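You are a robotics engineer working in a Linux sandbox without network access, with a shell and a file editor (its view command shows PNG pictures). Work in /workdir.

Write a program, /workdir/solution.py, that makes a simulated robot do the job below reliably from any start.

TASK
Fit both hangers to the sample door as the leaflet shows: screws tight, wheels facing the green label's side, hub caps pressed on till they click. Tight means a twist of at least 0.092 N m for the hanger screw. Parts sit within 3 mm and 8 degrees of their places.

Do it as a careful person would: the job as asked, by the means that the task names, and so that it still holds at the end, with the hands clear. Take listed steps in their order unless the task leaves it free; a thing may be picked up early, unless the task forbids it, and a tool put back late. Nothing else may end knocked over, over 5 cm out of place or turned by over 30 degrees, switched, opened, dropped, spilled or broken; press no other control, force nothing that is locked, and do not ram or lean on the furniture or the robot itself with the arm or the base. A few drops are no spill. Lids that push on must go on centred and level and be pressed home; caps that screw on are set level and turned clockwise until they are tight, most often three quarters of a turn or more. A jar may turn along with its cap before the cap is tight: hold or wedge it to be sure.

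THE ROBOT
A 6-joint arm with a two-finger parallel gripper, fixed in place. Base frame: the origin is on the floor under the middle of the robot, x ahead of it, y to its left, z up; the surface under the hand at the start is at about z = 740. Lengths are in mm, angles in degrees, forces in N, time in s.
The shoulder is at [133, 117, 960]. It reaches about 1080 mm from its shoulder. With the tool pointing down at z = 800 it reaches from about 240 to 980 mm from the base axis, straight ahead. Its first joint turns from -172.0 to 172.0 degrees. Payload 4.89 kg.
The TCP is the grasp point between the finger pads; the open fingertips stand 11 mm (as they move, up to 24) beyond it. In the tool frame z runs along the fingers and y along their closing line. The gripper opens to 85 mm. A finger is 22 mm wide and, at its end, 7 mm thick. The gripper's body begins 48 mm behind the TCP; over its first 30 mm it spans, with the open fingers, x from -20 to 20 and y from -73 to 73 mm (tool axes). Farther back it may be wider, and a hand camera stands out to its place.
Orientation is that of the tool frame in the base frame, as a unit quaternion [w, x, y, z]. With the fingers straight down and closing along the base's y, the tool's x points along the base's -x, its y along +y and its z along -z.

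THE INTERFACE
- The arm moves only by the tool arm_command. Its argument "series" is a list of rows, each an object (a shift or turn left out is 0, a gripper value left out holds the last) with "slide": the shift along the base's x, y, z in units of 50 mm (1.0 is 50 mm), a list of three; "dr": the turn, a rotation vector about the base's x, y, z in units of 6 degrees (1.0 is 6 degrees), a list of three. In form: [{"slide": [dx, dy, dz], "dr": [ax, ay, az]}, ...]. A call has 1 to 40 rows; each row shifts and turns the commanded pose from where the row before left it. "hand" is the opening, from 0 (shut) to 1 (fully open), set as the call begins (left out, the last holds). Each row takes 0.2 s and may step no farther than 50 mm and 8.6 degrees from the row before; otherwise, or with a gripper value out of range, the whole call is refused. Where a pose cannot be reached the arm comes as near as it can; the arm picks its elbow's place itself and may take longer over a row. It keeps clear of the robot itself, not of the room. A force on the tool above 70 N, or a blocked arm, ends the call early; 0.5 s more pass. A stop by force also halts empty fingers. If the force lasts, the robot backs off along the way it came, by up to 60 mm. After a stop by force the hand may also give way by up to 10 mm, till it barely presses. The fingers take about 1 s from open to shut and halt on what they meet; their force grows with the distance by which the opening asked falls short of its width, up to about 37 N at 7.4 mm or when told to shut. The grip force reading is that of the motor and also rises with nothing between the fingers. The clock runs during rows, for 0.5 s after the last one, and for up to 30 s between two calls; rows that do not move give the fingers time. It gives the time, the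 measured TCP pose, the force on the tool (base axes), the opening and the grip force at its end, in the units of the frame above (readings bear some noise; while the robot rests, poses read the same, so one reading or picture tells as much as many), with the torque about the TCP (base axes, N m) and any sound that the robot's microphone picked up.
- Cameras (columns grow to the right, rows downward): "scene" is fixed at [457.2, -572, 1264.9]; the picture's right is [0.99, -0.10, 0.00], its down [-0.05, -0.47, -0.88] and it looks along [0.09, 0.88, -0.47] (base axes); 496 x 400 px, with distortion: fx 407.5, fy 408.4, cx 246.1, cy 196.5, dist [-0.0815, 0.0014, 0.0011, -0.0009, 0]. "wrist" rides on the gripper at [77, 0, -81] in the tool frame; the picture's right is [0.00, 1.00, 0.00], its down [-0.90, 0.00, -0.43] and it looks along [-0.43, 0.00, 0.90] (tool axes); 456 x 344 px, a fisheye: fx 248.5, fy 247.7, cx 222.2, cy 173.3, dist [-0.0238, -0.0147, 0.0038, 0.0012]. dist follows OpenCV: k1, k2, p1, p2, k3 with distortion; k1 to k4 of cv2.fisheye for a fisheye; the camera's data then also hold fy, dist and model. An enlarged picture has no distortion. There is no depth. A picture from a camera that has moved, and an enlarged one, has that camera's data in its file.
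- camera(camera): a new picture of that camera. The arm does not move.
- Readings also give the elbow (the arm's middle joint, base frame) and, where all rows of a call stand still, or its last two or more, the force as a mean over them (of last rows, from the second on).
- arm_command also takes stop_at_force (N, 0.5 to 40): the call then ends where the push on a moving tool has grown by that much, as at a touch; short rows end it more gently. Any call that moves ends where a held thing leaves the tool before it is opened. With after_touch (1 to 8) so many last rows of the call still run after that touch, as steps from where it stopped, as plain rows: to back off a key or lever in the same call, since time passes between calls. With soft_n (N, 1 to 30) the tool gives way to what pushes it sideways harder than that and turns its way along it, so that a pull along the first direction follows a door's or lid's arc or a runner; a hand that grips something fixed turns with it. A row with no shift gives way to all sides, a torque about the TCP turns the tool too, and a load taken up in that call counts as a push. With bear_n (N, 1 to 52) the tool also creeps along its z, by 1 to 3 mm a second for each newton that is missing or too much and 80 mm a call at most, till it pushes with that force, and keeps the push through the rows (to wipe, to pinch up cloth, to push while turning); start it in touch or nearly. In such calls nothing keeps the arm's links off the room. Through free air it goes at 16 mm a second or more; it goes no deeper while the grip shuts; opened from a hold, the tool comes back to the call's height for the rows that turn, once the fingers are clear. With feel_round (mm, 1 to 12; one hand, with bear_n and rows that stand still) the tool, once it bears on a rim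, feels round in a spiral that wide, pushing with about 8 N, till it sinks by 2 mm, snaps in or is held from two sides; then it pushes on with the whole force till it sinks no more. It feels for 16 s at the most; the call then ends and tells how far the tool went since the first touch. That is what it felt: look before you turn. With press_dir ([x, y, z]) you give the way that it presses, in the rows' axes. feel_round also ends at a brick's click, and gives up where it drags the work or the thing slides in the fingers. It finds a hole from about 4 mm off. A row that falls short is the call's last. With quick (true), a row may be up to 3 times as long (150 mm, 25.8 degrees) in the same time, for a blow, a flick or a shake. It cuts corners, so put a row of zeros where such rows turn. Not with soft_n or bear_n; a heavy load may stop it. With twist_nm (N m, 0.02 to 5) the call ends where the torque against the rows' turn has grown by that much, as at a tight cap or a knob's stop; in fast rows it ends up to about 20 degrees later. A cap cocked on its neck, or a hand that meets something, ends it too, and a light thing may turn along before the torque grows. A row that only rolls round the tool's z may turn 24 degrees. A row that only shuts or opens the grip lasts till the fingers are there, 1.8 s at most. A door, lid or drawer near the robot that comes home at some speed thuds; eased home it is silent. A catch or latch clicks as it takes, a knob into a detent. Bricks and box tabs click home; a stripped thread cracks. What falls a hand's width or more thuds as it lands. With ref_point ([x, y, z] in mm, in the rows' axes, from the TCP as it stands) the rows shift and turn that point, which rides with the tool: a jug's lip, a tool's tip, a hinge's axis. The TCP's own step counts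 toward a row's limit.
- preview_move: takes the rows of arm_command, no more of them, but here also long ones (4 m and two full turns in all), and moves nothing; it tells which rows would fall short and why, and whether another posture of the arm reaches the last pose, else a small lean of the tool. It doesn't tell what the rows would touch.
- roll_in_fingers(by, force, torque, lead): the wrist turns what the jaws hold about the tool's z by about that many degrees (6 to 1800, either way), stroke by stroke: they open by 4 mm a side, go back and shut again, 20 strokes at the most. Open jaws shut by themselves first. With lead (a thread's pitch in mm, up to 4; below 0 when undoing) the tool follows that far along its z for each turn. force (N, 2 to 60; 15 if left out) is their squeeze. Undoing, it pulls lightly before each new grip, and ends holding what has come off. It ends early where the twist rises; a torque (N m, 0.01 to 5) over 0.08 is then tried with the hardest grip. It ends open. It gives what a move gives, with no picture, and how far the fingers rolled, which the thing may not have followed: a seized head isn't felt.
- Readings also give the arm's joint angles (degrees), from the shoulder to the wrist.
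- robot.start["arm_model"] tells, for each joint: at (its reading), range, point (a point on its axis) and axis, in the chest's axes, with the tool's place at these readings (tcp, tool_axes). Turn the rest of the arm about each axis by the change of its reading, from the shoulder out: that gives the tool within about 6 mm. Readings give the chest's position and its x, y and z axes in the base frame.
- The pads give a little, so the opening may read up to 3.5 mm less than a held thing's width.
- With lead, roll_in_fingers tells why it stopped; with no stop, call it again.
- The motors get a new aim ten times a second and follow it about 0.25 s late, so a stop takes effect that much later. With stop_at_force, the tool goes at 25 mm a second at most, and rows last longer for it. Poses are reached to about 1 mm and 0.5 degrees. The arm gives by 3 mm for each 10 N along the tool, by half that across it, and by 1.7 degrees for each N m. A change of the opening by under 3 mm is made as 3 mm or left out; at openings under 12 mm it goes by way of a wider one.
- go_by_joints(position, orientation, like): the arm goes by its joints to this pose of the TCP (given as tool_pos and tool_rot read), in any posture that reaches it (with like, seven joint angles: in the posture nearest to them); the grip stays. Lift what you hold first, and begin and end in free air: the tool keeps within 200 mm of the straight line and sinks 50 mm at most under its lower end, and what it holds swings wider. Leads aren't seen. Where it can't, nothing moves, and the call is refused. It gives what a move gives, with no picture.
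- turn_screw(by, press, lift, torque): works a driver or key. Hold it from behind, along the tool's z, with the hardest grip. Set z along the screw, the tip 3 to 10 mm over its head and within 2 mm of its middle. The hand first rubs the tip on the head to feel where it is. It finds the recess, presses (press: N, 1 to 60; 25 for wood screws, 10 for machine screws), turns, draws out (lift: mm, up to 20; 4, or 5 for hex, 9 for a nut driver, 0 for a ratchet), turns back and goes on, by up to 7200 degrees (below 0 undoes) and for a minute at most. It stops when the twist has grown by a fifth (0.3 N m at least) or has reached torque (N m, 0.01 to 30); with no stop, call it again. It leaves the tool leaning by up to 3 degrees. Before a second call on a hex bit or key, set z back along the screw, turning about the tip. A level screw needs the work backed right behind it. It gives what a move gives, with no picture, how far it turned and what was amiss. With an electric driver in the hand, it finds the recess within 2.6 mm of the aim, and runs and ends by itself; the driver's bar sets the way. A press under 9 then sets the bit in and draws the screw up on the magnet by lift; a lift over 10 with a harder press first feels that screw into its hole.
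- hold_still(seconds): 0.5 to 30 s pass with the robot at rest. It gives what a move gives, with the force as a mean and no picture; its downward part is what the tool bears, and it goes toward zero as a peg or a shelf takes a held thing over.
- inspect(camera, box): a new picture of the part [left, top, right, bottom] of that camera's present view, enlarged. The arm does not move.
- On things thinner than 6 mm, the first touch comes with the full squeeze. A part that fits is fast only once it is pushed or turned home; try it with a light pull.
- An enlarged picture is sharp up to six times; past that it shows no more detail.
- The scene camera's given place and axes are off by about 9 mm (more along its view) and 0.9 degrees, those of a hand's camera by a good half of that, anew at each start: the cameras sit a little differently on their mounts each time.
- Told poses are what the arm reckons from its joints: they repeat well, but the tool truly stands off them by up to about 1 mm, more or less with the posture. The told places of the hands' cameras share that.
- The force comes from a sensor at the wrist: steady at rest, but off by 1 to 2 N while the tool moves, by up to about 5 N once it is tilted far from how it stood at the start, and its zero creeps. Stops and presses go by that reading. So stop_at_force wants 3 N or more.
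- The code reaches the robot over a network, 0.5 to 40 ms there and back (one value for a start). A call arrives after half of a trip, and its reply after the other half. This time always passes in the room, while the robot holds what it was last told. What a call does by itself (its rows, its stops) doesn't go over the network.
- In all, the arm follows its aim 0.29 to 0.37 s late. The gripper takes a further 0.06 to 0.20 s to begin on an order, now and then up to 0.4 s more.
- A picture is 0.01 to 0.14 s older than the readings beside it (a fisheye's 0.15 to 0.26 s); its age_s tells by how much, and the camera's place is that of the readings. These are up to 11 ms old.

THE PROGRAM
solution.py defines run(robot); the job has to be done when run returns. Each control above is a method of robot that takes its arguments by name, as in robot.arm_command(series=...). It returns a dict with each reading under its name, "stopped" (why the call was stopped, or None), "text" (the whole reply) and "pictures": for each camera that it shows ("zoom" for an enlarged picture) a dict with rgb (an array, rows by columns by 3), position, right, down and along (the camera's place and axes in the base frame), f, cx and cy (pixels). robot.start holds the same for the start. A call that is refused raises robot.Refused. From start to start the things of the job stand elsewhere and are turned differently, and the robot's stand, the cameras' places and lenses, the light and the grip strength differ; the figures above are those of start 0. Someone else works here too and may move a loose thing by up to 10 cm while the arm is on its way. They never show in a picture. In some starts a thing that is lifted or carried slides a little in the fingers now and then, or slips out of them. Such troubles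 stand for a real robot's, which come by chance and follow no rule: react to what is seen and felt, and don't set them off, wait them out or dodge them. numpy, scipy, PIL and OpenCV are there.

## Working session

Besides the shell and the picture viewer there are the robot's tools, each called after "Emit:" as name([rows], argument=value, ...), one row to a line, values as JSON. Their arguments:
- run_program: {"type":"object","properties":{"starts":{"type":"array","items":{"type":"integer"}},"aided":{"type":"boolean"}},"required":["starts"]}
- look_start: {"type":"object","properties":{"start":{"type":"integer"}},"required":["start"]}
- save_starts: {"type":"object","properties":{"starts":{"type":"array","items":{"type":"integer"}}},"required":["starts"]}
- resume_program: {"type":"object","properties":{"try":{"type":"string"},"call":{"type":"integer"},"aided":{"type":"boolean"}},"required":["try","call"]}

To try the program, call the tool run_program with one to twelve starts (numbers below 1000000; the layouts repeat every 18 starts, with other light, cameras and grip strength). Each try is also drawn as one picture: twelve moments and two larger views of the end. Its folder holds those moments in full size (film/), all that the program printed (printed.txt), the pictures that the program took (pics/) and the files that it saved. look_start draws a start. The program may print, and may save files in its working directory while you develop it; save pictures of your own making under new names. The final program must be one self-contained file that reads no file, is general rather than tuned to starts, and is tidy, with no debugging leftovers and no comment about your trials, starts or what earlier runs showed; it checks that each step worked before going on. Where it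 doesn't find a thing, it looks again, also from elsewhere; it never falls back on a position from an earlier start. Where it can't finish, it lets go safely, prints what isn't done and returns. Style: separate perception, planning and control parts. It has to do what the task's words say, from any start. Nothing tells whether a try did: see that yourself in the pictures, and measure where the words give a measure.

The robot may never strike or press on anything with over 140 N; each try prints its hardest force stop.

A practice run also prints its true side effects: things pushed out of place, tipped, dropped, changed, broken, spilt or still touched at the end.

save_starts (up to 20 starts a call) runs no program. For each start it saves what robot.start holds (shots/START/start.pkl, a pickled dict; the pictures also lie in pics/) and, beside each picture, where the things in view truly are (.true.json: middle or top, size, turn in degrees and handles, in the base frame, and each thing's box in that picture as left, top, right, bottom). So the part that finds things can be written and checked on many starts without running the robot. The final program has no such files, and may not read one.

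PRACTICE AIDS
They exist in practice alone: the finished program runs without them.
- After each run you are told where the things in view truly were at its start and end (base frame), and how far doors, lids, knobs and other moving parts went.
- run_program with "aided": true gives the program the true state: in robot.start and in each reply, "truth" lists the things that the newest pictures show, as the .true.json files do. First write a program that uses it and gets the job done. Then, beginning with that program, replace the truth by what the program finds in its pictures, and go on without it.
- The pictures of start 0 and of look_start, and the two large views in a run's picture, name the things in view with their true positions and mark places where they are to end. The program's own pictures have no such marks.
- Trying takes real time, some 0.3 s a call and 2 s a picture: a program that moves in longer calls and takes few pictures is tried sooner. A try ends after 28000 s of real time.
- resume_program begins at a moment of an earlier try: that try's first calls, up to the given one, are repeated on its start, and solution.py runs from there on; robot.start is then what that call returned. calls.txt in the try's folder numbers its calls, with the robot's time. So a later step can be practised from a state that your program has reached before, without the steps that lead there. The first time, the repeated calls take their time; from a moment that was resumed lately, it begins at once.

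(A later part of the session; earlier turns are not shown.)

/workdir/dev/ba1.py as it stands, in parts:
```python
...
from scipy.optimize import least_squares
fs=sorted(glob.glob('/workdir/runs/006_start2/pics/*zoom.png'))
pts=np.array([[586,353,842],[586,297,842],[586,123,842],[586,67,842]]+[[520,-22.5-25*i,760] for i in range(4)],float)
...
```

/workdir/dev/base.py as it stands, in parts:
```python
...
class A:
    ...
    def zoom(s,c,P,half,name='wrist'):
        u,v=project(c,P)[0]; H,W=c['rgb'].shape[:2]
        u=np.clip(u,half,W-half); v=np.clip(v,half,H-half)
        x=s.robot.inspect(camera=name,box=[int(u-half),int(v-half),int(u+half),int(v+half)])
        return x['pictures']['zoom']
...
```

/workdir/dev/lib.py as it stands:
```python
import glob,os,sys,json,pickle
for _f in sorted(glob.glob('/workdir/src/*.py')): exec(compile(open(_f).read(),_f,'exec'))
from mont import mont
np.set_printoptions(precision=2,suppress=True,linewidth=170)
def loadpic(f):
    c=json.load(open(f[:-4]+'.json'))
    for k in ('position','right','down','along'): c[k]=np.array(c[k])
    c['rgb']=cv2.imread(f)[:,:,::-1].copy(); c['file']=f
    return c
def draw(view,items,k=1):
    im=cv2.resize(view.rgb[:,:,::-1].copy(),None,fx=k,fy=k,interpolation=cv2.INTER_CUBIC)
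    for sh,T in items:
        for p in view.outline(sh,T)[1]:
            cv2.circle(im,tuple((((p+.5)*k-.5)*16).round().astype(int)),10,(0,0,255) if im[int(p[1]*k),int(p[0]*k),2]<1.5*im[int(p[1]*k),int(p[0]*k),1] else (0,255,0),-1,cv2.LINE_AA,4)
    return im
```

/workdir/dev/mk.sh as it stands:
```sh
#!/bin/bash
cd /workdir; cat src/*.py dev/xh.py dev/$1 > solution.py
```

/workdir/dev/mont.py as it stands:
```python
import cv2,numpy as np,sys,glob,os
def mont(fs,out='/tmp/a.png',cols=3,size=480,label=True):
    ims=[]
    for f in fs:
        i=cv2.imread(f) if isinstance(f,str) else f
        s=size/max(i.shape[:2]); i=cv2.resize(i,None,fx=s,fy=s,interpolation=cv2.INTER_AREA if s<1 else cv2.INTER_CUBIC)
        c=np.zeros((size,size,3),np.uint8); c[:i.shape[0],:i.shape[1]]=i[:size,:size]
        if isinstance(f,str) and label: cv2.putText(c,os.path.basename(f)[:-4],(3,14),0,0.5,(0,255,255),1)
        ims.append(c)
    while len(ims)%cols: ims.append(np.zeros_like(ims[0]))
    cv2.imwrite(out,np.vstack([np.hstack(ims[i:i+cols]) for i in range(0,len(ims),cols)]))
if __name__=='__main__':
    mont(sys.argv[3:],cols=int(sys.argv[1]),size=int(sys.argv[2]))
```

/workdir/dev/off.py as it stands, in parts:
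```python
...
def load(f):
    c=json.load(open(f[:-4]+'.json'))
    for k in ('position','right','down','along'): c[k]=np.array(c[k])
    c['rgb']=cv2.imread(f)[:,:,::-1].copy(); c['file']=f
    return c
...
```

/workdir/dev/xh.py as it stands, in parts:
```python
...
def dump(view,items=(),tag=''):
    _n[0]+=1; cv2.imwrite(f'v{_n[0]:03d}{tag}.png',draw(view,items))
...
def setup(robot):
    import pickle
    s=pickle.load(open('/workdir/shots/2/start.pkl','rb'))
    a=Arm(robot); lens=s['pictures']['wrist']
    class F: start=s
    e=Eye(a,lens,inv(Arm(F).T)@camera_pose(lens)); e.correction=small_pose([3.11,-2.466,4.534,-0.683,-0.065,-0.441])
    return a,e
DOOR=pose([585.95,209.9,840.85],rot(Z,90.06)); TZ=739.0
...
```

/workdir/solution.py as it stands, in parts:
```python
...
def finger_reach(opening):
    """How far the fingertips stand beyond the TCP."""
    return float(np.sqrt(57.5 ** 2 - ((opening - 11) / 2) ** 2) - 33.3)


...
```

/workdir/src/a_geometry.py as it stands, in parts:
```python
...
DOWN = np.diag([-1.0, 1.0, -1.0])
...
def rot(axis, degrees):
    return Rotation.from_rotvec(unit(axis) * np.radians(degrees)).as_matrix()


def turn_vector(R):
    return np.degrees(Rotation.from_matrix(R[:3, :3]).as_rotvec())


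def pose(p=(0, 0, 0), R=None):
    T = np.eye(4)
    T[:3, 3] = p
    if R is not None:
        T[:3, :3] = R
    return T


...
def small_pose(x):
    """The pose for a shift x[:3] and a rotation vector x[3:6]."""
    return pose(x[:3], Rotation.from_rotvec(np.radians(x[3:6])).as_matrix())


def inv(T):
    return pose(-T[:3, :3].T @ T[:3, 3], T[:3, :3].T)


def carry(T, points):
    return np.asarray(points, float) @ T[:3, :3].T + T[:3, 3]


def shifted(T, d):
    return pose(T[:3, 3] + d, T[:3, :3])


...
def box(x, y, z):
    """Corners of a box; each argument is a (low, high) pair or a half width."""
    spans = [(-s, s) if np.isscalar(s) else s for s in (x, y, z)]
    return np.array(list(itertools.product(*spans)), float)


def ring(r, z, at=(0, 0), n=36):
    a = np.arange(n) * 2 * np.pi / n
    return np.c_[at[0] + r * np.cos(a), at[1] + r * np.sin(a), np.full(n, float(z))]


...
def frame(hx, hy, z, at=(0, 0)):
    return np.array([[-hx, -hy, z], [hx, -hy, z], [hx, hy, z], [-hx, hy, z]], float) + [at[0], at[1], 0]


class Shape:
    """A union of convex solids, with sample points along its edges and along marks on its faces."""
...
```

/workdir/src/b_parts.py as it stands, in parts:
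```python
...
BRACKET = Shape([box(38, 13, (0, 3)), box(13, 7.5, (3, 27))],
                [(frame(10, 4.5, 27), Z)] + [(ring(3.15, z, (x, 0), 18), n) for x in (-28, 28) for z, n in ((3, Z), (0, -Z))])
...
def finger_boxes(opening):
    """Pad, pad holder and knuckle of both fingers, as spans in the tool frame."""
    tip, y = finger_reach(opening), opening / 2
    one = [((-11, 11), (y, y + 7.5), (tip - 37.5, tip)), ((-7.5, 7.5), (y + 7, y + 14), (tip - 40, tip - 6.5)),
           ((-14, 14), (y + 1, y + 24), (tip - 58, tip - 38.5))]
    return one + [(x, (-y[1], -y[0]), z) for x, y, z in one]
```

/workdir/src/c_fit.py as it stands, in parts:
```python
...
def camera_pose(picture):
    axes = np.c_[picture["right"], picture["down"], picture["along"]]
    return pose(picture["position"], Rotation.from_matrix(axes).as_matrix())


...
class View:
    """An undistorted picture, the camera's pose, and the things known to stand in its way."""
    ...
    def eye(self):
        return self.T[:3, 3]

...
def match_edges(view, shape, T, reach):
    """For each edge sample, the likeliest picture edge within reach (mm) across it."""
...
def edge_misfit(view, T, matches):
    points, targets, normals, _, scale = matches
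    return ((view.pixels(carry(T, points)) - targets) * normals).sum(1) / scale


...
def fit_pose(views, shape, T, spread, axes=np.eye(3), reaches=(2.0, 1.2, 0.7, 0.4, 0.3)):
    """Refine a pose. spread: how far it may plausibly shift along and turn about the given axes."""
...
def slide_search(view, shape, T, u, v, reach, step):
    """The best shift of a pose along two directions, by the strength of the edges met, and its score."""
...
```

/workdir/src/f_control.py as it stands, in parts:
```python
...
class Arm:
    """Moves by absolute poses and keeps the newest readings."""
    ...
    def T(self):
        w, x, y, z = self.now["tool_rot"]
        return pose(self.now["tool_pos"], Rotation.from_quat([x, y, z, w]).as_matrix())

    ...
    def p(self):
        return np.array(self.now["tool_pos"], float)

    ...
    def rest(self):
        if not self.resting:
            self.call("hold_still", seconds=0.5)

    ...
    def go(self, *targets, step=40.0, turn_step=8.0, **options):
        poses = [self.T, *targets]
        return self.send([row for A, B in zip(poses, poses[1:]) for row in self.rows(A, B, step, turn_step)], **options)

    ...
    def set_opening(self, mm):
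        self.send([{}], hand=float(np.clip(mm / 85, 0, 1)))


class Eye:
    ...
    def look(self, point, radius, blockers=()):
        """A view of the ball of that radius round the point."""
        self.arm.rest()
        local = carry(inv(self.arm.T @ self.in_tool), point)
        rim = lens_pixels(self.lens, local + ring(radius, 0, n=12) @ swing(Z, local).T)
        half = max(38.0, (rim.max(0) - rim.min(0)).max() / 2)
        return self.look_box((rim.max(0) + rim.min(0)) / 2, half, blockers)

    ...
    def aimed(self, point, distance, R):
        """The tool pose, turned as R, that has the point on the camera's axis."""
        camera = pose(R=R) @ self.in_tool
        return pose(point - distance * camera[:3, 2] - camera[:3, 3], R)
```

View /tmp/a.png

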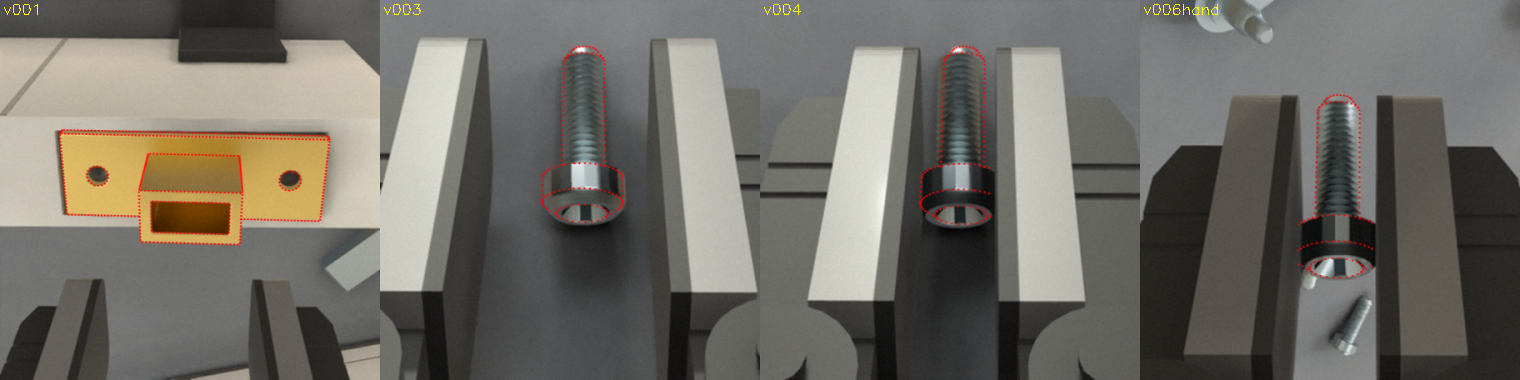

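```bash
cd /workdir; cat > dev/x4.py <<'E'
def run(robot):
    a,e=setup(robot)
    for k in (115,-115):
      P=carry(DOOR,[k,0,5])
      for yaw,tilt in ((0,25),(0,-35),(80,0),(-80,0),(160,-10)):
        R=rot(Z,yaw)@rot(Y,tilt)@DOWN; t=e.aimed(P,200 if tilt<=0 else 180,R)
        a.go(pose([*a.p[:2],960],a.T[:3,:3]),pose([*P[:2],960],rot(Z,yaw/2)@DOWN),t)
        e.look(P,45)
        if k>0 and yaw==0: e.look(P+[0,28,0],15); e.look(P-[0,28,0],15)
E
dev/mk.sh x4.py
```

```text
(no output)
```

Emit:
resume_program(try="runs/010_start2", call=57)

```text
start 2: the program ran to its end; ended at 148 s after 34 calls; force stops 0; side effects: none; picture: runs/011_start2/film.png
truly, at the start (base frame, mm): hanger bracket middle [555.0, 429.0, 753.0], turned 4.0 degrees; axle post middle [670.0, 418.0, 755.0], turned 43.0 degrees; nylon wheel middle [405.0, -31.0, 745.0], turned 131.0 degrees; hanger bracket middle [620.0, 513.0, 753.0], turned -60.0 degrees; axle post middle [509.0, 154.0, 755.0], turned 47.0 degrees; hanger screw middle [384.0, 55.0, 743.0], turned 45.0 degrees; hanger screw middle [409.0, 87.0, 743.0], turned 139.0 degrees; hub cap middle [513.0, 31.0, 745.0], turned -68.0 degrees; hanger screw middle [449.0, 111.0, 744.0], turned -75.0 degrees; hub cap middle [376.0, 253.0, 745.0], turned -39.0 degrees; electric cross screwdriver middle [749.0, -76.0, 899.0], turned -105.0 degrees; screw block middle [520.0, -60.0, 750.0], turned -90.0 degrees; way bar (green end pushed in: it drives in; red: o middle [744.0, -74.0, 848.0], slid to 5.0 (shut -5.0, open 5.0); rubber door stop middle [535.0, -260.0, 750.0], turned -90.0 degrees; tool block middle [750.0, -76.0, 775.0], turned -105.0 degrees; pull handle middle [660.0, -260.0, 750.0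], turned -2.0 degrees
truly, at the end (base frame, mm): hanger bracket middle [555.0, 429.0, 753.0], turned 4.0 degrees; axle post middle [670.0, 418.0, 755.0], turned 43.0 degrees; nylon wheel middle [405.0, -31.0, 745.0], turned 131.0 degrees; hanger bracket middle [585.0, 325.0, 857.0], turned -90.0 degrees; axle post middle [509.0, 154.0, 755.0], turned 47.0 degrees; nylon wheel middle [626.0, 236.0, 745.0], turned -80.0 degrees; hanger screw middle [384.0, 55.0, 743.0], turned 45.0 degrees; hanger screw middle [409.0, 87.0, 743.0], turned 139.0 degrees; hub cap middle [513.0, 31.0, 745.0], turned -68.0 degrees; hanger screw middle [449.0, 111.0, 744.0], turned -75.0 degrees; hanger screw middle [669.0, 181.0, 743.0], turned -119.0 degrees; hub cap middle [376.0, 253.0, 745.0], turned -39.0 degrees; electric cross screwdriver middle [749.0, -76.0, 899.0], turned -105.0 degrees; way bar (green end pushed in: it drives in; red: o middle [744.0, -74.0, 848.0], slid to 5.0 (shut -5.0, open 5.0); electric cross screwdriver shaft middle [750.0, -76.0, 795.0], turned to -0.0 degrees (shut 0.0, open 360.0); screw block middle [520.0, -60.0, 750.0], turned -90.0 degrees
truly, parts that move: way bar (green end pushed in: it drives in; red: o slides from -5 (shut) to 5 (open) mm: 5 at the start, 5 to 5 on the way, 5 at the end; electric cross screwdriver shaft turns from 0 (shut) to 360 (open) degrees: -0 at the start, -0 to -0 on the way, -0 at the end
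```

```bash
cd /workdir; python3 dev/mont.py 4 400 $(ls runs/011_start2/pics/*zoom.png | head -8); ls runs/011_start2/pics/*zoom.png | cut -c22-24 | tr '\n' ' '
```

```text
075 078 079 080 084 085 086 089 093 097 101 104 108 111 115 
```

View /tmp/a.png

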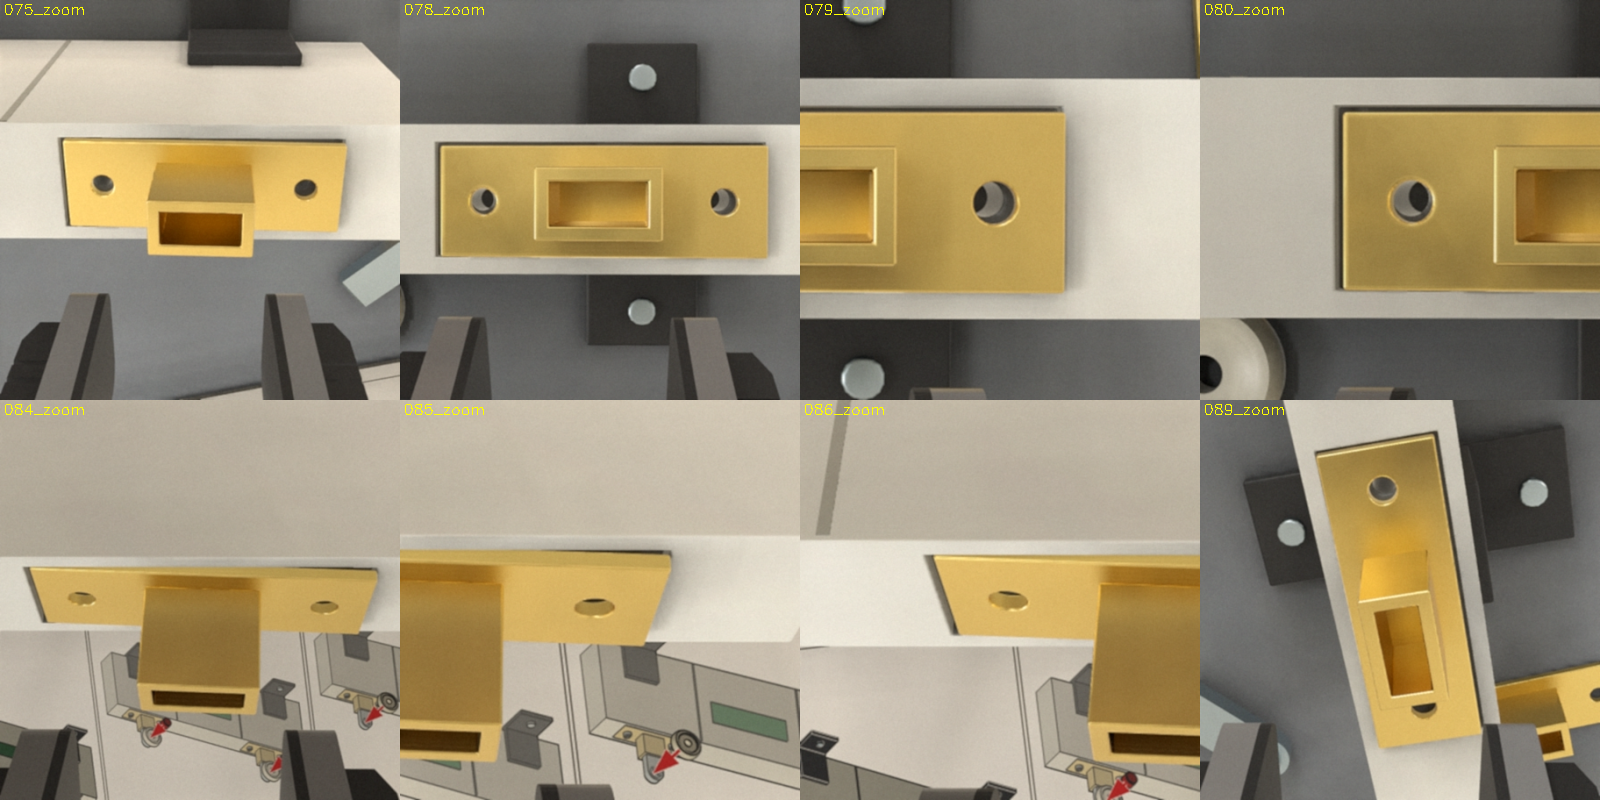

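```bash
cd /workdir/dev; cat > m3.py <<'E'
from lib import *
C=small_pose([3.11,-2.466,4.534,-0.683,-0.065,-0.441])
DOOR=pose([585.95,209.9,840.85],rot(Z,90.06))
s=pickle.load(open('/workdir/shots/2/start.pkl','rb'))
class F: start=s
M=inv(Arm(F).T)@camera_pose(s['pictures']['wrist']); print(M)
fs=sorted(glob.glob('/workdir/runs/008_start2/pics/*zoom.png'))
for f in fs[1:4]:
    v=View(loadpic(f),C); W=v.told@inv(M); print(f[-12:],W[:3,3],turn_vector(W@inv(pose(R=rot(Z,270)@DOWN))))
    v.blockers=[(Shape([box(*s) for s in finger_boxes(15)],step=100),W,.5)]
    T=W@pose([-.5,0,32],DOWN); T,_=slide_search(v,BRACKET,T,W[:3,0],W[:3,1],3,.3); T=fit_pose([v],BRACKET,T,[3,3,.01,.1,.1,2],W[:3,:3]); G=inv(W)@T; print('   G',G[:3,3],turn_vector(G[:3,:3]@DOWN),'world',T[:3,3])
vs=[View(loadpic(f'/workdir/runs/011_start2/pics/{n:03d}_zoom.png'),C) for n in (75,78,84,89,93,97)]
T=fit_pose(vs,BRACKET,DOOR@pose([115.5,0,1]),[2]*6); L=inv(DOOR)@T; print('multi',L[:3,3],turn_vector(L))
for v in vs:
    t=fit_pose([v],BRACKET,T,[2,2,.01,.01,.01,2]); print((inv(DOOR)@t)[:3,3], (inv(DOOR)@fit_pose([v],BRACKET,T,[2]*6))[:3,3])
def door(d):
    return Shape([box(d[0],d[1],(d[2],d[3]))],[(frame(d[4],d[5],d[3],(s*115,0)),Z) for s in (-1,1)]+[(ring(d[6],d[7],(s*115+k*28,0),18),Z) for s in(-1,1) for k in (-1,1)],step=1.5)
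from scipy.spatial import cKDTree
vs=[View(loadpic(f),C) for f in sorted(glob.glob('/workdir/runs/006_start2/pics/*zoom.png')) if f[-12:-9] in '045 051 057 063 069 075 082 087 093 099 105 111']
d=np.array([180,17.5,-101.8,3,38.4,13.4,2.6,0]); T=DOOR
ims=[]
for it,reach in enumerate((4,2,1,.6,.4)):
    sh=door(d); Ms=[match_edges(v,sh,T,reach) for v in vs]; J=[]
    for i in range(len(d)):
        e=d.copy(); e[i]+=.001; s2=door(e); tr=cKDTree(s2.points); J.append([(s2.points[tr.query(m[0])[1]]-m[0])/.001 for m in Ms])
    def res(x): return np.concatenate([edge_misfit(v,T@small_pose(x[8:]),(m[0]+sum(np.where(abs(J[i][k])<3,J[i][k],0)*x[i] for i in range(8)),)+m[1:])*np.sqrt(m[3]) for k,(v,m) in enumerate(zip(vs,Ms))]+[x[7:8]*100])
    x=least_squares(res,np.zeros(14),loss='cauchy',f_scale=reach/4).x; d+=x[:8]; T=T@small_pose(x[8:])
print(d,T[:3,3],turn_vector(T@inv(DOOR)))
mont([draw(v,[(door(d),T)]) for v in vs[1:5]],cols=4,size=400)
E
python3 m3.py
```

```text
[[ -0.    -0.9   -0.43  75.8 ]
 [  1.     0.    -0.     0.3 ]
 [  0.    -0.43   0.9  -80.1 ]
 [  0.     0.     0.     1.  ]]
031_zoom.png [620.37 514.66 791.28] [-0.32 -0.21 30.46]
   G [-0.99  0.4  32.  ] [ 0.01  0.   -0.4 ] world [621.37 513.88 759.29]
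034_zoom.png [586.99 327.08 886.05] [ 0.34 -0.24  0.04]
   G [-1.4   0.44 32.  ] [ 0.   -0.01 -0.63] world [587.57 325.87 854.04]
046_zoom.png [586.06 328.89 876.94] [ 0.35 -0.98 -0.46]
   G [-1.46  0.41 32.  ] [ 0.   -0.01 -0.38] world [587.   327.63 844.94]
multi [115.58  -0.49   1.63] [ 0.37 -2.11  0.14]
[115.73  -0.29   1.63] [115.7   -0.15   1.66]
[115.67  -0.87   1.63] [115.65  -0.9    1.24]
[115.34  -1.35   1.63] [115.33  -1.76   1.4 ]
[115.43  -0.5    1.63] [115.08  -0.51   2.39]
[115.42  -0.39   1.63] [115.22  -0.41   1.21]
[115.55  -0.88   1.63] [115.68  -0.26   1.07]
[ 179.89   17.59 -107.17   -7.83   38.51   13.5     2.96    0.  ] [585.95 209.85 851.82] [-0.04 -0.04 -0.09]
```

View /tmp/a.png

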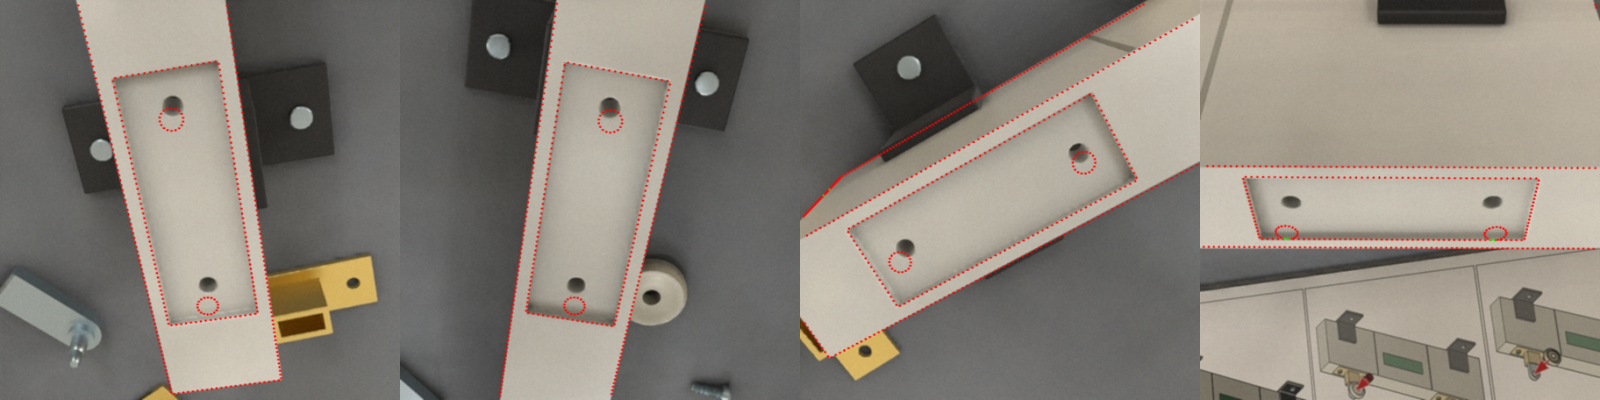

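```bash
cd /workdir; cat > dev/x5.py <<'E'
def run(robot):
    a=Arm(robot); out=[]
    print((inv(a.T)@camera_pose(robot.start['pictures']['wrist']))[:3,3])
    for p in ([500,0,1080],[500,350,1080]):
      for yaw,tilt in ((0,0),(80,0),(160,0),(0,-45),(-80,0),(-140,0),(0,30)):
        a.go(pose(p,rot(Z,yaw/2)@DOWN)); a.go(pose(p,rot(Z,yaw)@rot(Y,tilt)@DOWN)); a.rest()
        r=robot.inspect(camera='wrist',box=[100,100,180,180]); c=camera_pose(r['pictures']['zoom'])
        m=inv(a.T)@c; print(p,yaw,tilt,m[:3,3],turn_vector(m)); out.append((a.T,c))
        a.go(pose(p,rot(Z,yaw/2)@DOWN))
    A=np.vstack([np.c_[T[:3,:3],np.eye(3)] for T,c in out]); b=np.concatenate([c[:3,3]-T[:3,3] for T,c in out])
    x=np.linalg.lstsq(A,b,rcond=None)[0]; print(x,(A@x-b).std())
E
dev/mk.sh x5.py
```

```text
(no output)
```

Emit:
run_program(starts=[2])

```text
start 2: the program ran to its end; ended at 92 s after 70 calls; force stops 0; side effects: none; picture: runs/012_start2/film.png
truly, at the start (base frame, mm): hanger bracket middle [555.0, 429.0, 753.0], turned 4.0 degrees; axle post middle [670.0, 418.0, 755.0], turned 43.0 degrees; nylon wheel middle [405.0, -31.0, 745.0], turned 131.0 degrees; hanger bracket middle [620.0, 513.0, 753.0], turned -60.0 degrees; axle post middle [509.0, 154.0, 755.0], turned 47.0 degrees; hanger screw middle [384.0, 55.0, 743.0], turned 45.0 degrees; hanger screw middle [409.0, 87.0, 743.0], turned 139.0 degrees; hub cap middle [513.0, 31.0, 745.0], turned -68.0 degrees; hanger screw middle [449.0, 111.0, 744.0], turned -75.0 degrees; hub cap middle [376.0, 253.0, 745.0], turned -39.0 degrees; electric cross screwdriver middle [749.0, -76.0, 899.0], turned -105.0 degrees; screw block middle [520.0, -60.0, 750.0], turned -90.0 degrees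; way bar (green end pushed in: it drives in; red: o middle [744.0, -74.0, 848.0], slid to 5.0 (shut -5.0, open 5.0); rubber door stop middle [535.0, -260.0, 750.0], turned -90.0 degrees; tool block middle [750.0, -76.0, 775.0], turned -105.0 degrees; pull handle middle [660.0, -260.0, 750.0], turned -2.0 degrees
truly, at the end (base frame, mm): hanger bracket middle [555.0, 429.0, 753.0], turned 4.0 degrees; axle post middle [670.0, 418.0, 755.0], turned 43.0 degrees; nylon wheel middle [405.0, -31.0, 745.0], turned 131.0 degrees; hanger bracket middle [620.0, 513.0, 753.0], turned -60.0 degrees; axle post middle [509.0, 154.0, 755.0], turned 47.0 degrees; hanger screw middle [384.0, 55.0, 743.0], turned 45.0 degrees; hanger screw middle [409.0, 87.0, 743.0], turned 139.0 degrees; hub cap middle [513.0, 31.0, 745.0], turned -68.0 degrees; hanger screw middle [449.0, 111.0, 744.0], turned -75.0 degrees; hub cap middle [376.0, 253.0, 745.0], turned -39.0 degrees; hanger leaflet middle [864.0, 293.0, 873.0], turned -76.0 degrees
truly, parts that move: way bar (green end pushed in: it drives in; red: o slides from -5 (shut) to 5 (open) mm: 5 at the start, 5 to 5 on the way, 5 at the end; electric cross screwdriver shaft turns from 0 (shut) to 360 (open) degrees: -0 at the start, -0 to -0 on the way, -0 at the end
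[ 75.8   0.3 -80.1]
[500, 0, 1080] 0 0 [ 75.8   0.3 -80.7] [-19.96 -20.07  88.37]
[500, 0, 1080] 80 0 [ 76.51  -1.   -80.6 ] [-19.84 -19.97  88.34]
[500, 0, 1080] 160 0 [ 77.78  -0.53 -80.36] [-19.94 -19.91  88.39]
[500, 0, 1080] 0 -45 [ 76.68   0.03 -80.15] [-20.05 -19.93  88.33]
[500, 0, 1080] -80 0 [ 76.6    1.11 -80.6 ] [-20.02 -19.96  88.45]
[500, 0, 1080] -140 0 [ 77.81   0.25 -80.36] [-20.01 -19.9   88.47]
[500, 0, 1080] 0 30 [ 75.3    0.39 -80.99] [-19.98 -20.04  88.49]
[500, 350, 1080] 0 0 [ 75.94   0.   -80.45] [-20.02 -20.09  88.4 ]
[500, 350, 1080] 80 0 [ 76.88  -0.8  -80.45] [-19.86 -19.96  88.41]
[500, 350, 1080] 160 0 [ 77.7   -0.47 -80.39] [-19.87 -19.94  88.46]
[500, 350, 1080] 0 -45 [ 76.97   0.54 -80.02] [-20.05 -20.17  88.41]
[500, 350, 1080] -80 0 [ 76.99   1.13 -80.48] [-20.04 -19.96  88.37]
[500, 350, 1080] -140 0 [ 77.77   0.26 -80.64] [-20.04 -19.76  88.35]
[500, 350, 1080] 0 30 [ 75.66   0.39 -80.78] [-20.03 -20.14  88.48]
[ 76.88   0.03 -81.42   0.97   0.21  -0.95] 0.15678492422572168
```

```bash
cd /workdir; cat > dev/x6.py <<'E'
def run(robot):
    import pickle
    a,e=setup(robot); out=[]
    for k in (115,-115):
      P=carry(DOOR,[k,0,0])
      for yaw,tilt,d in ((0,0,150),(0,0,300),(0,-45,190),(80,-10,160),(90,-40,220),(150,-10,170),(-80,0,160),(-90,-40,220),(-130,-10,170),(0,35,200)):
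        R=rot(Z,yaw)@rot(Y,tilt)@DOWN; t=e.aimed(P,d,R)
        if t[2,3]<880: t=e.aimed(P,d+30,R)
        a.go(pose([*a.p[:2],980],a.T[:3,:3]),pose([*P[:2],980],rot(Z,yaw/2)@DOWN),shifted(t,[0,0,30]),t)
        v=e.look(P,45); out.append((a.T,v.told,v.rgb,v.f,v.centre,(k,yaw,tilt,d)))
        a.go(shifted(t,[0,0,50]),pose([*P[:2],980],rot(Z,yaw/2)@DOWN))
    pickle.dump(out,open('cal.pkl','wb'))
E
sed -i 's/^    a=Arm(robot); lens/    a=Arm(robot); lens/' dev/xh.py; cat >> dev/xh.py <<'E'
E
python3 - <<'E'
s=open('/workdir/dev/x6.py').read().replace("a,e=setup(robot); out=[]","a,e=setup(robot); out=[]; a.set_opening(85)")
open('/workdir/dev/x6.py','w').write(s)
E
dev/mk.sh x6.py
```

```text
(no output)
```

Emit:
run_program(starts=[2])

```text
start 2: the program ran to its end; ended at 132 s after 81 calls; force stops 0; side effects: none; picture: runs/013_start2/film.png
truly, at the start (base frame, mm): hanger bracket middle [555.0, 429.0, 753.0], turned 4.0 degrees; axle post middle [670.0, 418.0, 755.0], turned 43.0 degrees; nylon wheel middle [405.0, -31.0, 745.0], turned 131.0 degrees; hanger bracket middle [620.0, 513.0, 753.0], turned -60.0 degrees; axle post middle [509.0, 154.0, 755.0], turned 47.0 degrees; hanger screw middle [384.0, 55.0, 743.0], turned 45.0 degrees; hanger screw middle [409.0, 87.0, 743.0], turned 139.0 degrees; hub cap middle [513.0, 31.0, 745.0], turned -68.0 degrees; hanger screw middle [449.0, 111.0, 744.0], turned -75.0 degrees; hub cap middle [376.0, 253.0, 745.0], turned -39.0 degrees; electric cross screwdriver middle [749.0, -76.0, 899.0], turned -105.0 degrees; screw block middle [520.0, -60.0, 750.0], turned -90.0 degrees; way bar (green end pushed in: it drives in; red: o middle [744.0, -74.0, 848.0], slid to 5.0 (shut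 -5.0, open 5.0); rubber door stop middle [535.0, -260.0, 750.0], turned -90.0 degrees; tool block middle [750.0, -76.0, 775.0], turned -105.0 degrees; pull handle middle [660.0, -260.0, 750.0], turned -2.0 degrees
truly, at the end (base frame, mm): hanger bracket middle [555.0, 429.0, 753.0], turned 4.0 degrees; axle post middle [670.0, 418.0, 755.0], turned 43.0 degrees; nylon wheel middle [405.0, -31.0, 745.0], turned 131.0 degrees; hanger bracket middle [620.0, 513.0, 753.0], turned -60.0 degrees; axle post middle [509.0, 154.0, 755.0], turned 47.0 degrees; hanger screw middle [384.0, 55.0, 743.0], turned 45.0 degrees; hanger screw middle [409.0, 87.0, 743.0], turned 139.0 degrees; hub cap middle [513.0, 31.0, 745.0], turned -68.0 degrees; hanger screw middle [449.0, 111.0, 744.0], turned -75.0 degrees; hub cap middle [376.0, 253.0, 745.0], turned -39.0 degrees; electric cross screwdriver middle [749.0, -76.0, 899.0], turned -105.0 degrees; screw block middle [520.0, -60.0, 750.0], turned -90.0 degrees; tool block middle [750.0, -76.0, 775.0], turned -105.0 degrees; hanger leaflet middle [864.0, 293.0, 873.0], turned -76.0 degrees; rubber door stop middle [535.0, -260.0, 750.0], turned -90.0 degrees; pull handle middle [660.0, -260.0, 750.0], turned -2.0 degrees
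truly, parts that move: way bar (green end pushed in: it drives in; red: o slides from -5 (shut) to 5 (open) mm: 5 at the start, 5 to 5 on the way, 5 at the end
```

```bash
cd /workdir/dev; cat > m4.py <<'E'
from lib import *
D=pickle.load(open('/workdir/runs/013_start2/cal.pkl','rb'))
C=small_pose([3.11,-2.466,4.534,-0.683,-0.065,-0.441]); DOOR=pose([585.95,209.9,840.85],rot(Z,90.06))
sh=Shape([box(180,17.5,(-200,3))],[(frame(38.5,13.5,3,(s*115,0)),Z) for s in (-1,1)]+[(ring(2.6,0,(s*115+k*28,0),18),Z) for s in(-1,1) for k in (-1,1)],step=1.5)
MR=Rotation.from_matrix([T[:3,:3].T@c[:3,:3] for T,c,*_ in D]).mean().as_matrix()
vs=[]
for T,c,rgb,f,ce,tag in D:
    v=View(dict(rgb=rgb,position=c[:3,3],right=c[:3,0],down=c[:3,1],along=c[:3,2],f=f,cx=ce[0],cy=ce[1]),C); v.tool=pose(T[:3,3],c[:3,:3]@MR.T); v.tag=tag
    v.blockers=[(Shape([box(*s) for s in finger_boxes(85)],step=100),v.tool,2)]
    t=fit_pose([v],sh,DOOR,[2,2,2,.3,.3,.3]); v.m=match_edges(v,sh,t,.35); vs.append(v)
for mode in (0,1):
    def cam(v,x): return (v.told if mode==0 else v.tool@pose([76.9,0,-81.4],MR))@small_pose(x[:6])
    def res(x):
        out=[]
        for v in vs: v.T=cam(v,x); out.append(edge_misfit(v,DOOR@small_pose(x[6:]),v.m)*np.sqrt(v.m[3]))
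        return np.concatenate(out)
    s=least_squares(res,np.r_[3.1,-2.4,4.5,-.68,-.06,-.44,np.zeros(6)],loss='cauchy',f_scale=.15); r=res(s.x)
    print(mode,s.x,np.median(abs(r)),(DOOR@small_pose(s.x[6:]))[:3,3])
    offs=[]
    for v in vs:
        T=DOOR@small_pose(s.x[6:]); t=fit_pose([v],sh,T,[2,2,0,0,0,0],v.T[:3,:3],(.6,.3)); offs.append(v.T[:3,:3].T@(t-T)[:3,3])
    print(np.array(offs)[:,:2].T)
print([ (v.told[:3,3]-(v.tool@pose([76.9,0,-81.4]))[:3,3]).round(1).tolist() for v in vs])
E
python3 m4.py
```

```text
0 [ 3.5  -2.26  4.83 -0.62 -0.18 -0.2  -0.06 -0.01  0.13  0.06 -0.01 -0.11] 0.13697586338533008 [585.96 209.84 840.98]
[[-0.04 -0.29 -0.25  0.35  0.33 -0.02 -0.08  0.09 -0.03  0.04 -0.05  0.02  0.27  0.02  0.26 -0.23  0.22 -0.01 -0.28 -0.28]
 [-0.03  0.1   0.   -0.07 -0.45 -0.02  0.11  0.33  0.    0.08  0.05 -0.09  0.07  0.17  0.01 -0.04 -0.06  0.01 -0.26 -0.04]]
1 [ 3.28 -2.43  5.15 -0.63 -0.1  -0.21 -0.15  1.07  0.87  0.06 -0.01 -0.08] 0.1031391264739824 [584.88 209.75 841.72]
[[-0.04  0.21 -0.18  0.1   0.18  0.05 -0.01  0.11 -0.09 -0.06  0.36 -0.19 -0.03 -0.01  0.01  0.02  0.09  0.1  -0.17  0.06]
 [-0.03  0.02  0.02  0.19  0.01 -0.06 -0.18  0.21  0.2   0.2  -0.03 -0.05  0.05  0.13 -0.07 -0.03 -0.11  0.27 -0.12 -0.01]]
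[[1.1, 0.1, -1.0], [1.2, -0.2, -0.9], [0.8, 0.1, -0.8], [0.9, -0.0, -1.2], [0.9, -0.0, -1.3], [1.1, 0.2, -1.0], [1.1, -0.2, -1.1], [1.1, 0.3, -0.7], [1.2, 0.1, -1.2], [0.8, 0.2, -0.9], [1.0, -0.3, -0.8], [1.1, -0.2, -1.2], [0.7, 0.5, -0.8], [1.0, 0.1, -0.9], [0.8, 0.4, -1.0], [0.8, 0.4, -1.6], [1.2, 0.1, -1.0], [1.0, 0.1, -1.2], [1.0, 0.1, -1.2], [0.9, -0.2, -0.8]]
```

```bash
cd /workdir
python3 -c "
import pickle,numpy as np
for s in range(18):
    d=pickle.load(open(f'shots/{s}/start.pkl','rb')); w=d['pictures']['wrist']
    print(s,d['tool_pos'],d['joint angles'],d['chest position'],d['arm_model']['point'][0],w['rgb'].shape,w['f'],w['model'])
print(d['arm_model']['range'])
"; python3 dev/mont.py 3 456 $(ls runs/007_start0/pics/*wrist.png | tail -6)
```

```text
0 [446.7, -84.4, 1041.3] [-32.0, -14.9, 0.0, 117.8, 102.8, 90.1, -32.0] [0.0, 0.1, 960.1] [60.0, 0.0, 0.0] (344, 456, 3) 248.5 fisheye
1 [522.9, 156.8, 1032.5] [2.8, -0.8, 0.0, 107.1, 106.3, 90.0, 2.8] [-0.1, -0.1, 959.9] [60.0, 0.0, 0.0] (344, 456, 3) 248.5 fisheye
2 [502.0, -90.1, 1067.5] [-28.8, -7.3, 0.0, 107.9, 100.6, 90.0, -28.8] [-0.1, -0.2, 960.0] [60.0, 0.0, 0.0] (344, 456, 3) 248.5 fisheye
3 [382.3, 420.8, 1073.5] [37.9, 3.6, 0.0, 96.5, 100.1, 89.9, 37.9] [-0.1, 0.0, 959.9] [60.0, 0.0, 0.0] (344, 456, 3) 248.5 fisheye
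4 [557.5, -61.3, 1128.0] [-22.5, -1.1, 0.0, 93.2, 91.9, 90.0, -22.6] [0.1, 0.2, 960.0] [60.0, 0.0, 0.0] (344, 456, 3) 248.5 fisheye
5 [565.5, 19.0, 1069.1] [-13.2, 0.4, 0.0, 100.5, 100.9, 90.0, -13.3] [0.0, 0.1, 960.0] [60.0, 0.0, 0.0] (344, 456, 3) 248.5 fisheye
6 [431.6, 305.4, 1073.4] [23.2, -3.2, 0.0, 103.3, 99.9, 89.9, 23.2] [0.0, -0.1, 960.0] [60.0, 0.0, 0.0] (344, 456, 3) 248.5 fisheye
7 [104.8, 484.3, 1131.7] [68.7, -3.3, 0.0, 94.8, 91.6, 90.0, 68.7] [-0.1, 0.1, 960.1] [60.0, 0.0, 0.0] (344, 456, 3) 248.5 fisheye
8 [107.7, 563.3, 1114.3] [71.4, 7.8, 0.0, 85.8, 93.7, 90.0, 71.4] [0.1, -0.2, 960.1] [60.0, 0.0, 0.0] (344, 456, 3) 248.5 fisheye
9 [203.0, 522.6, 1028.1] [60.4, 6.7, 0.0, 100.0, 106.7, 90.0, 60.4] [-0.0, 0.0, 959.9] [60.0, 0.0, 0.0] (344, 456, 3) 248.5 fisheye
10 [322.0, 422.1, 1131.0] [42.5, -1.8, 0.0, 93.5, 91.7, 90.0, 42.5] [-0.1, -0.2, 960.0] [60.0, 0.0, 0.0] (344, 456, 3) 248.5 fisheye
11 [549.9, 106.4, 1076.3] [-3.2, -0.4, 0.0, 100.2, 99.7, 90.0, -3.2] [-0.1, 0.1, 960.1] [60.0, 0.0, 0.0] (344, 456, 3) 248.5 fisheye
12 [547.4, -9.9, 1110.4] [-17.2, -3.0, 0.0, 97.7, 94.7, 89.9, -17.1] [-0.0, 0.0, 959.9] [60.0, 0.0, 0.0] (344, 456, 3) 248.5 fisheye
13 [487.6, -256.9, 1106.6] [-46.6, -1.3, 0.0, 96.6, 95.3, 90.0, -46.6] [0.1, -0.0, 960.0] [60.0, 0.0, 0.0] (344, 456, 3) 248.5 fisheye
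14 [351.5, 424.8, 1071.2] [40.4, 1.6, 0.0, 98.9, 100.5, 90.0, 40.4] [0.1, -0.0, 959.9] [60.0, 0.0, 0.0] (344, 456, 3) 248.5 fisheye
15 [554.7, 79.1, 1032.5] [-6.4, 0.9, 0.0, 105.5, 106.4, 90.0, -6.4] [-0.1, 0.0, 960.2] [60.0, 0.0, 0.0] (344, 456, 3) 248.5 fisheye
16 [387.8, 400.6, 1073.1] [35.7, 1.9, 0.0, 98.3, 100.2, 90.0, 35.7] [-0.1, -0.1, 959.8] [60.0, 0.0, 0.0] (344, 456, 3) 248.5 fisheye
17 [560.0, -29.6, 1069.3] [-18.9, -0.3, 0.0, 101.2, 100.9, 90.0, -18.9] [-0.0, -0.0, 959.9] [60.0, 0.0, 0.0] (344, 456, 3) 248.5 fisheye
[[-170.0, 170.0], [-95.0, 112.0], [0.0, 0.0], [2.0, 164.0], [-66.0, 273.0], [-170.0, 170.0], [-175.0, 175.0]]
```

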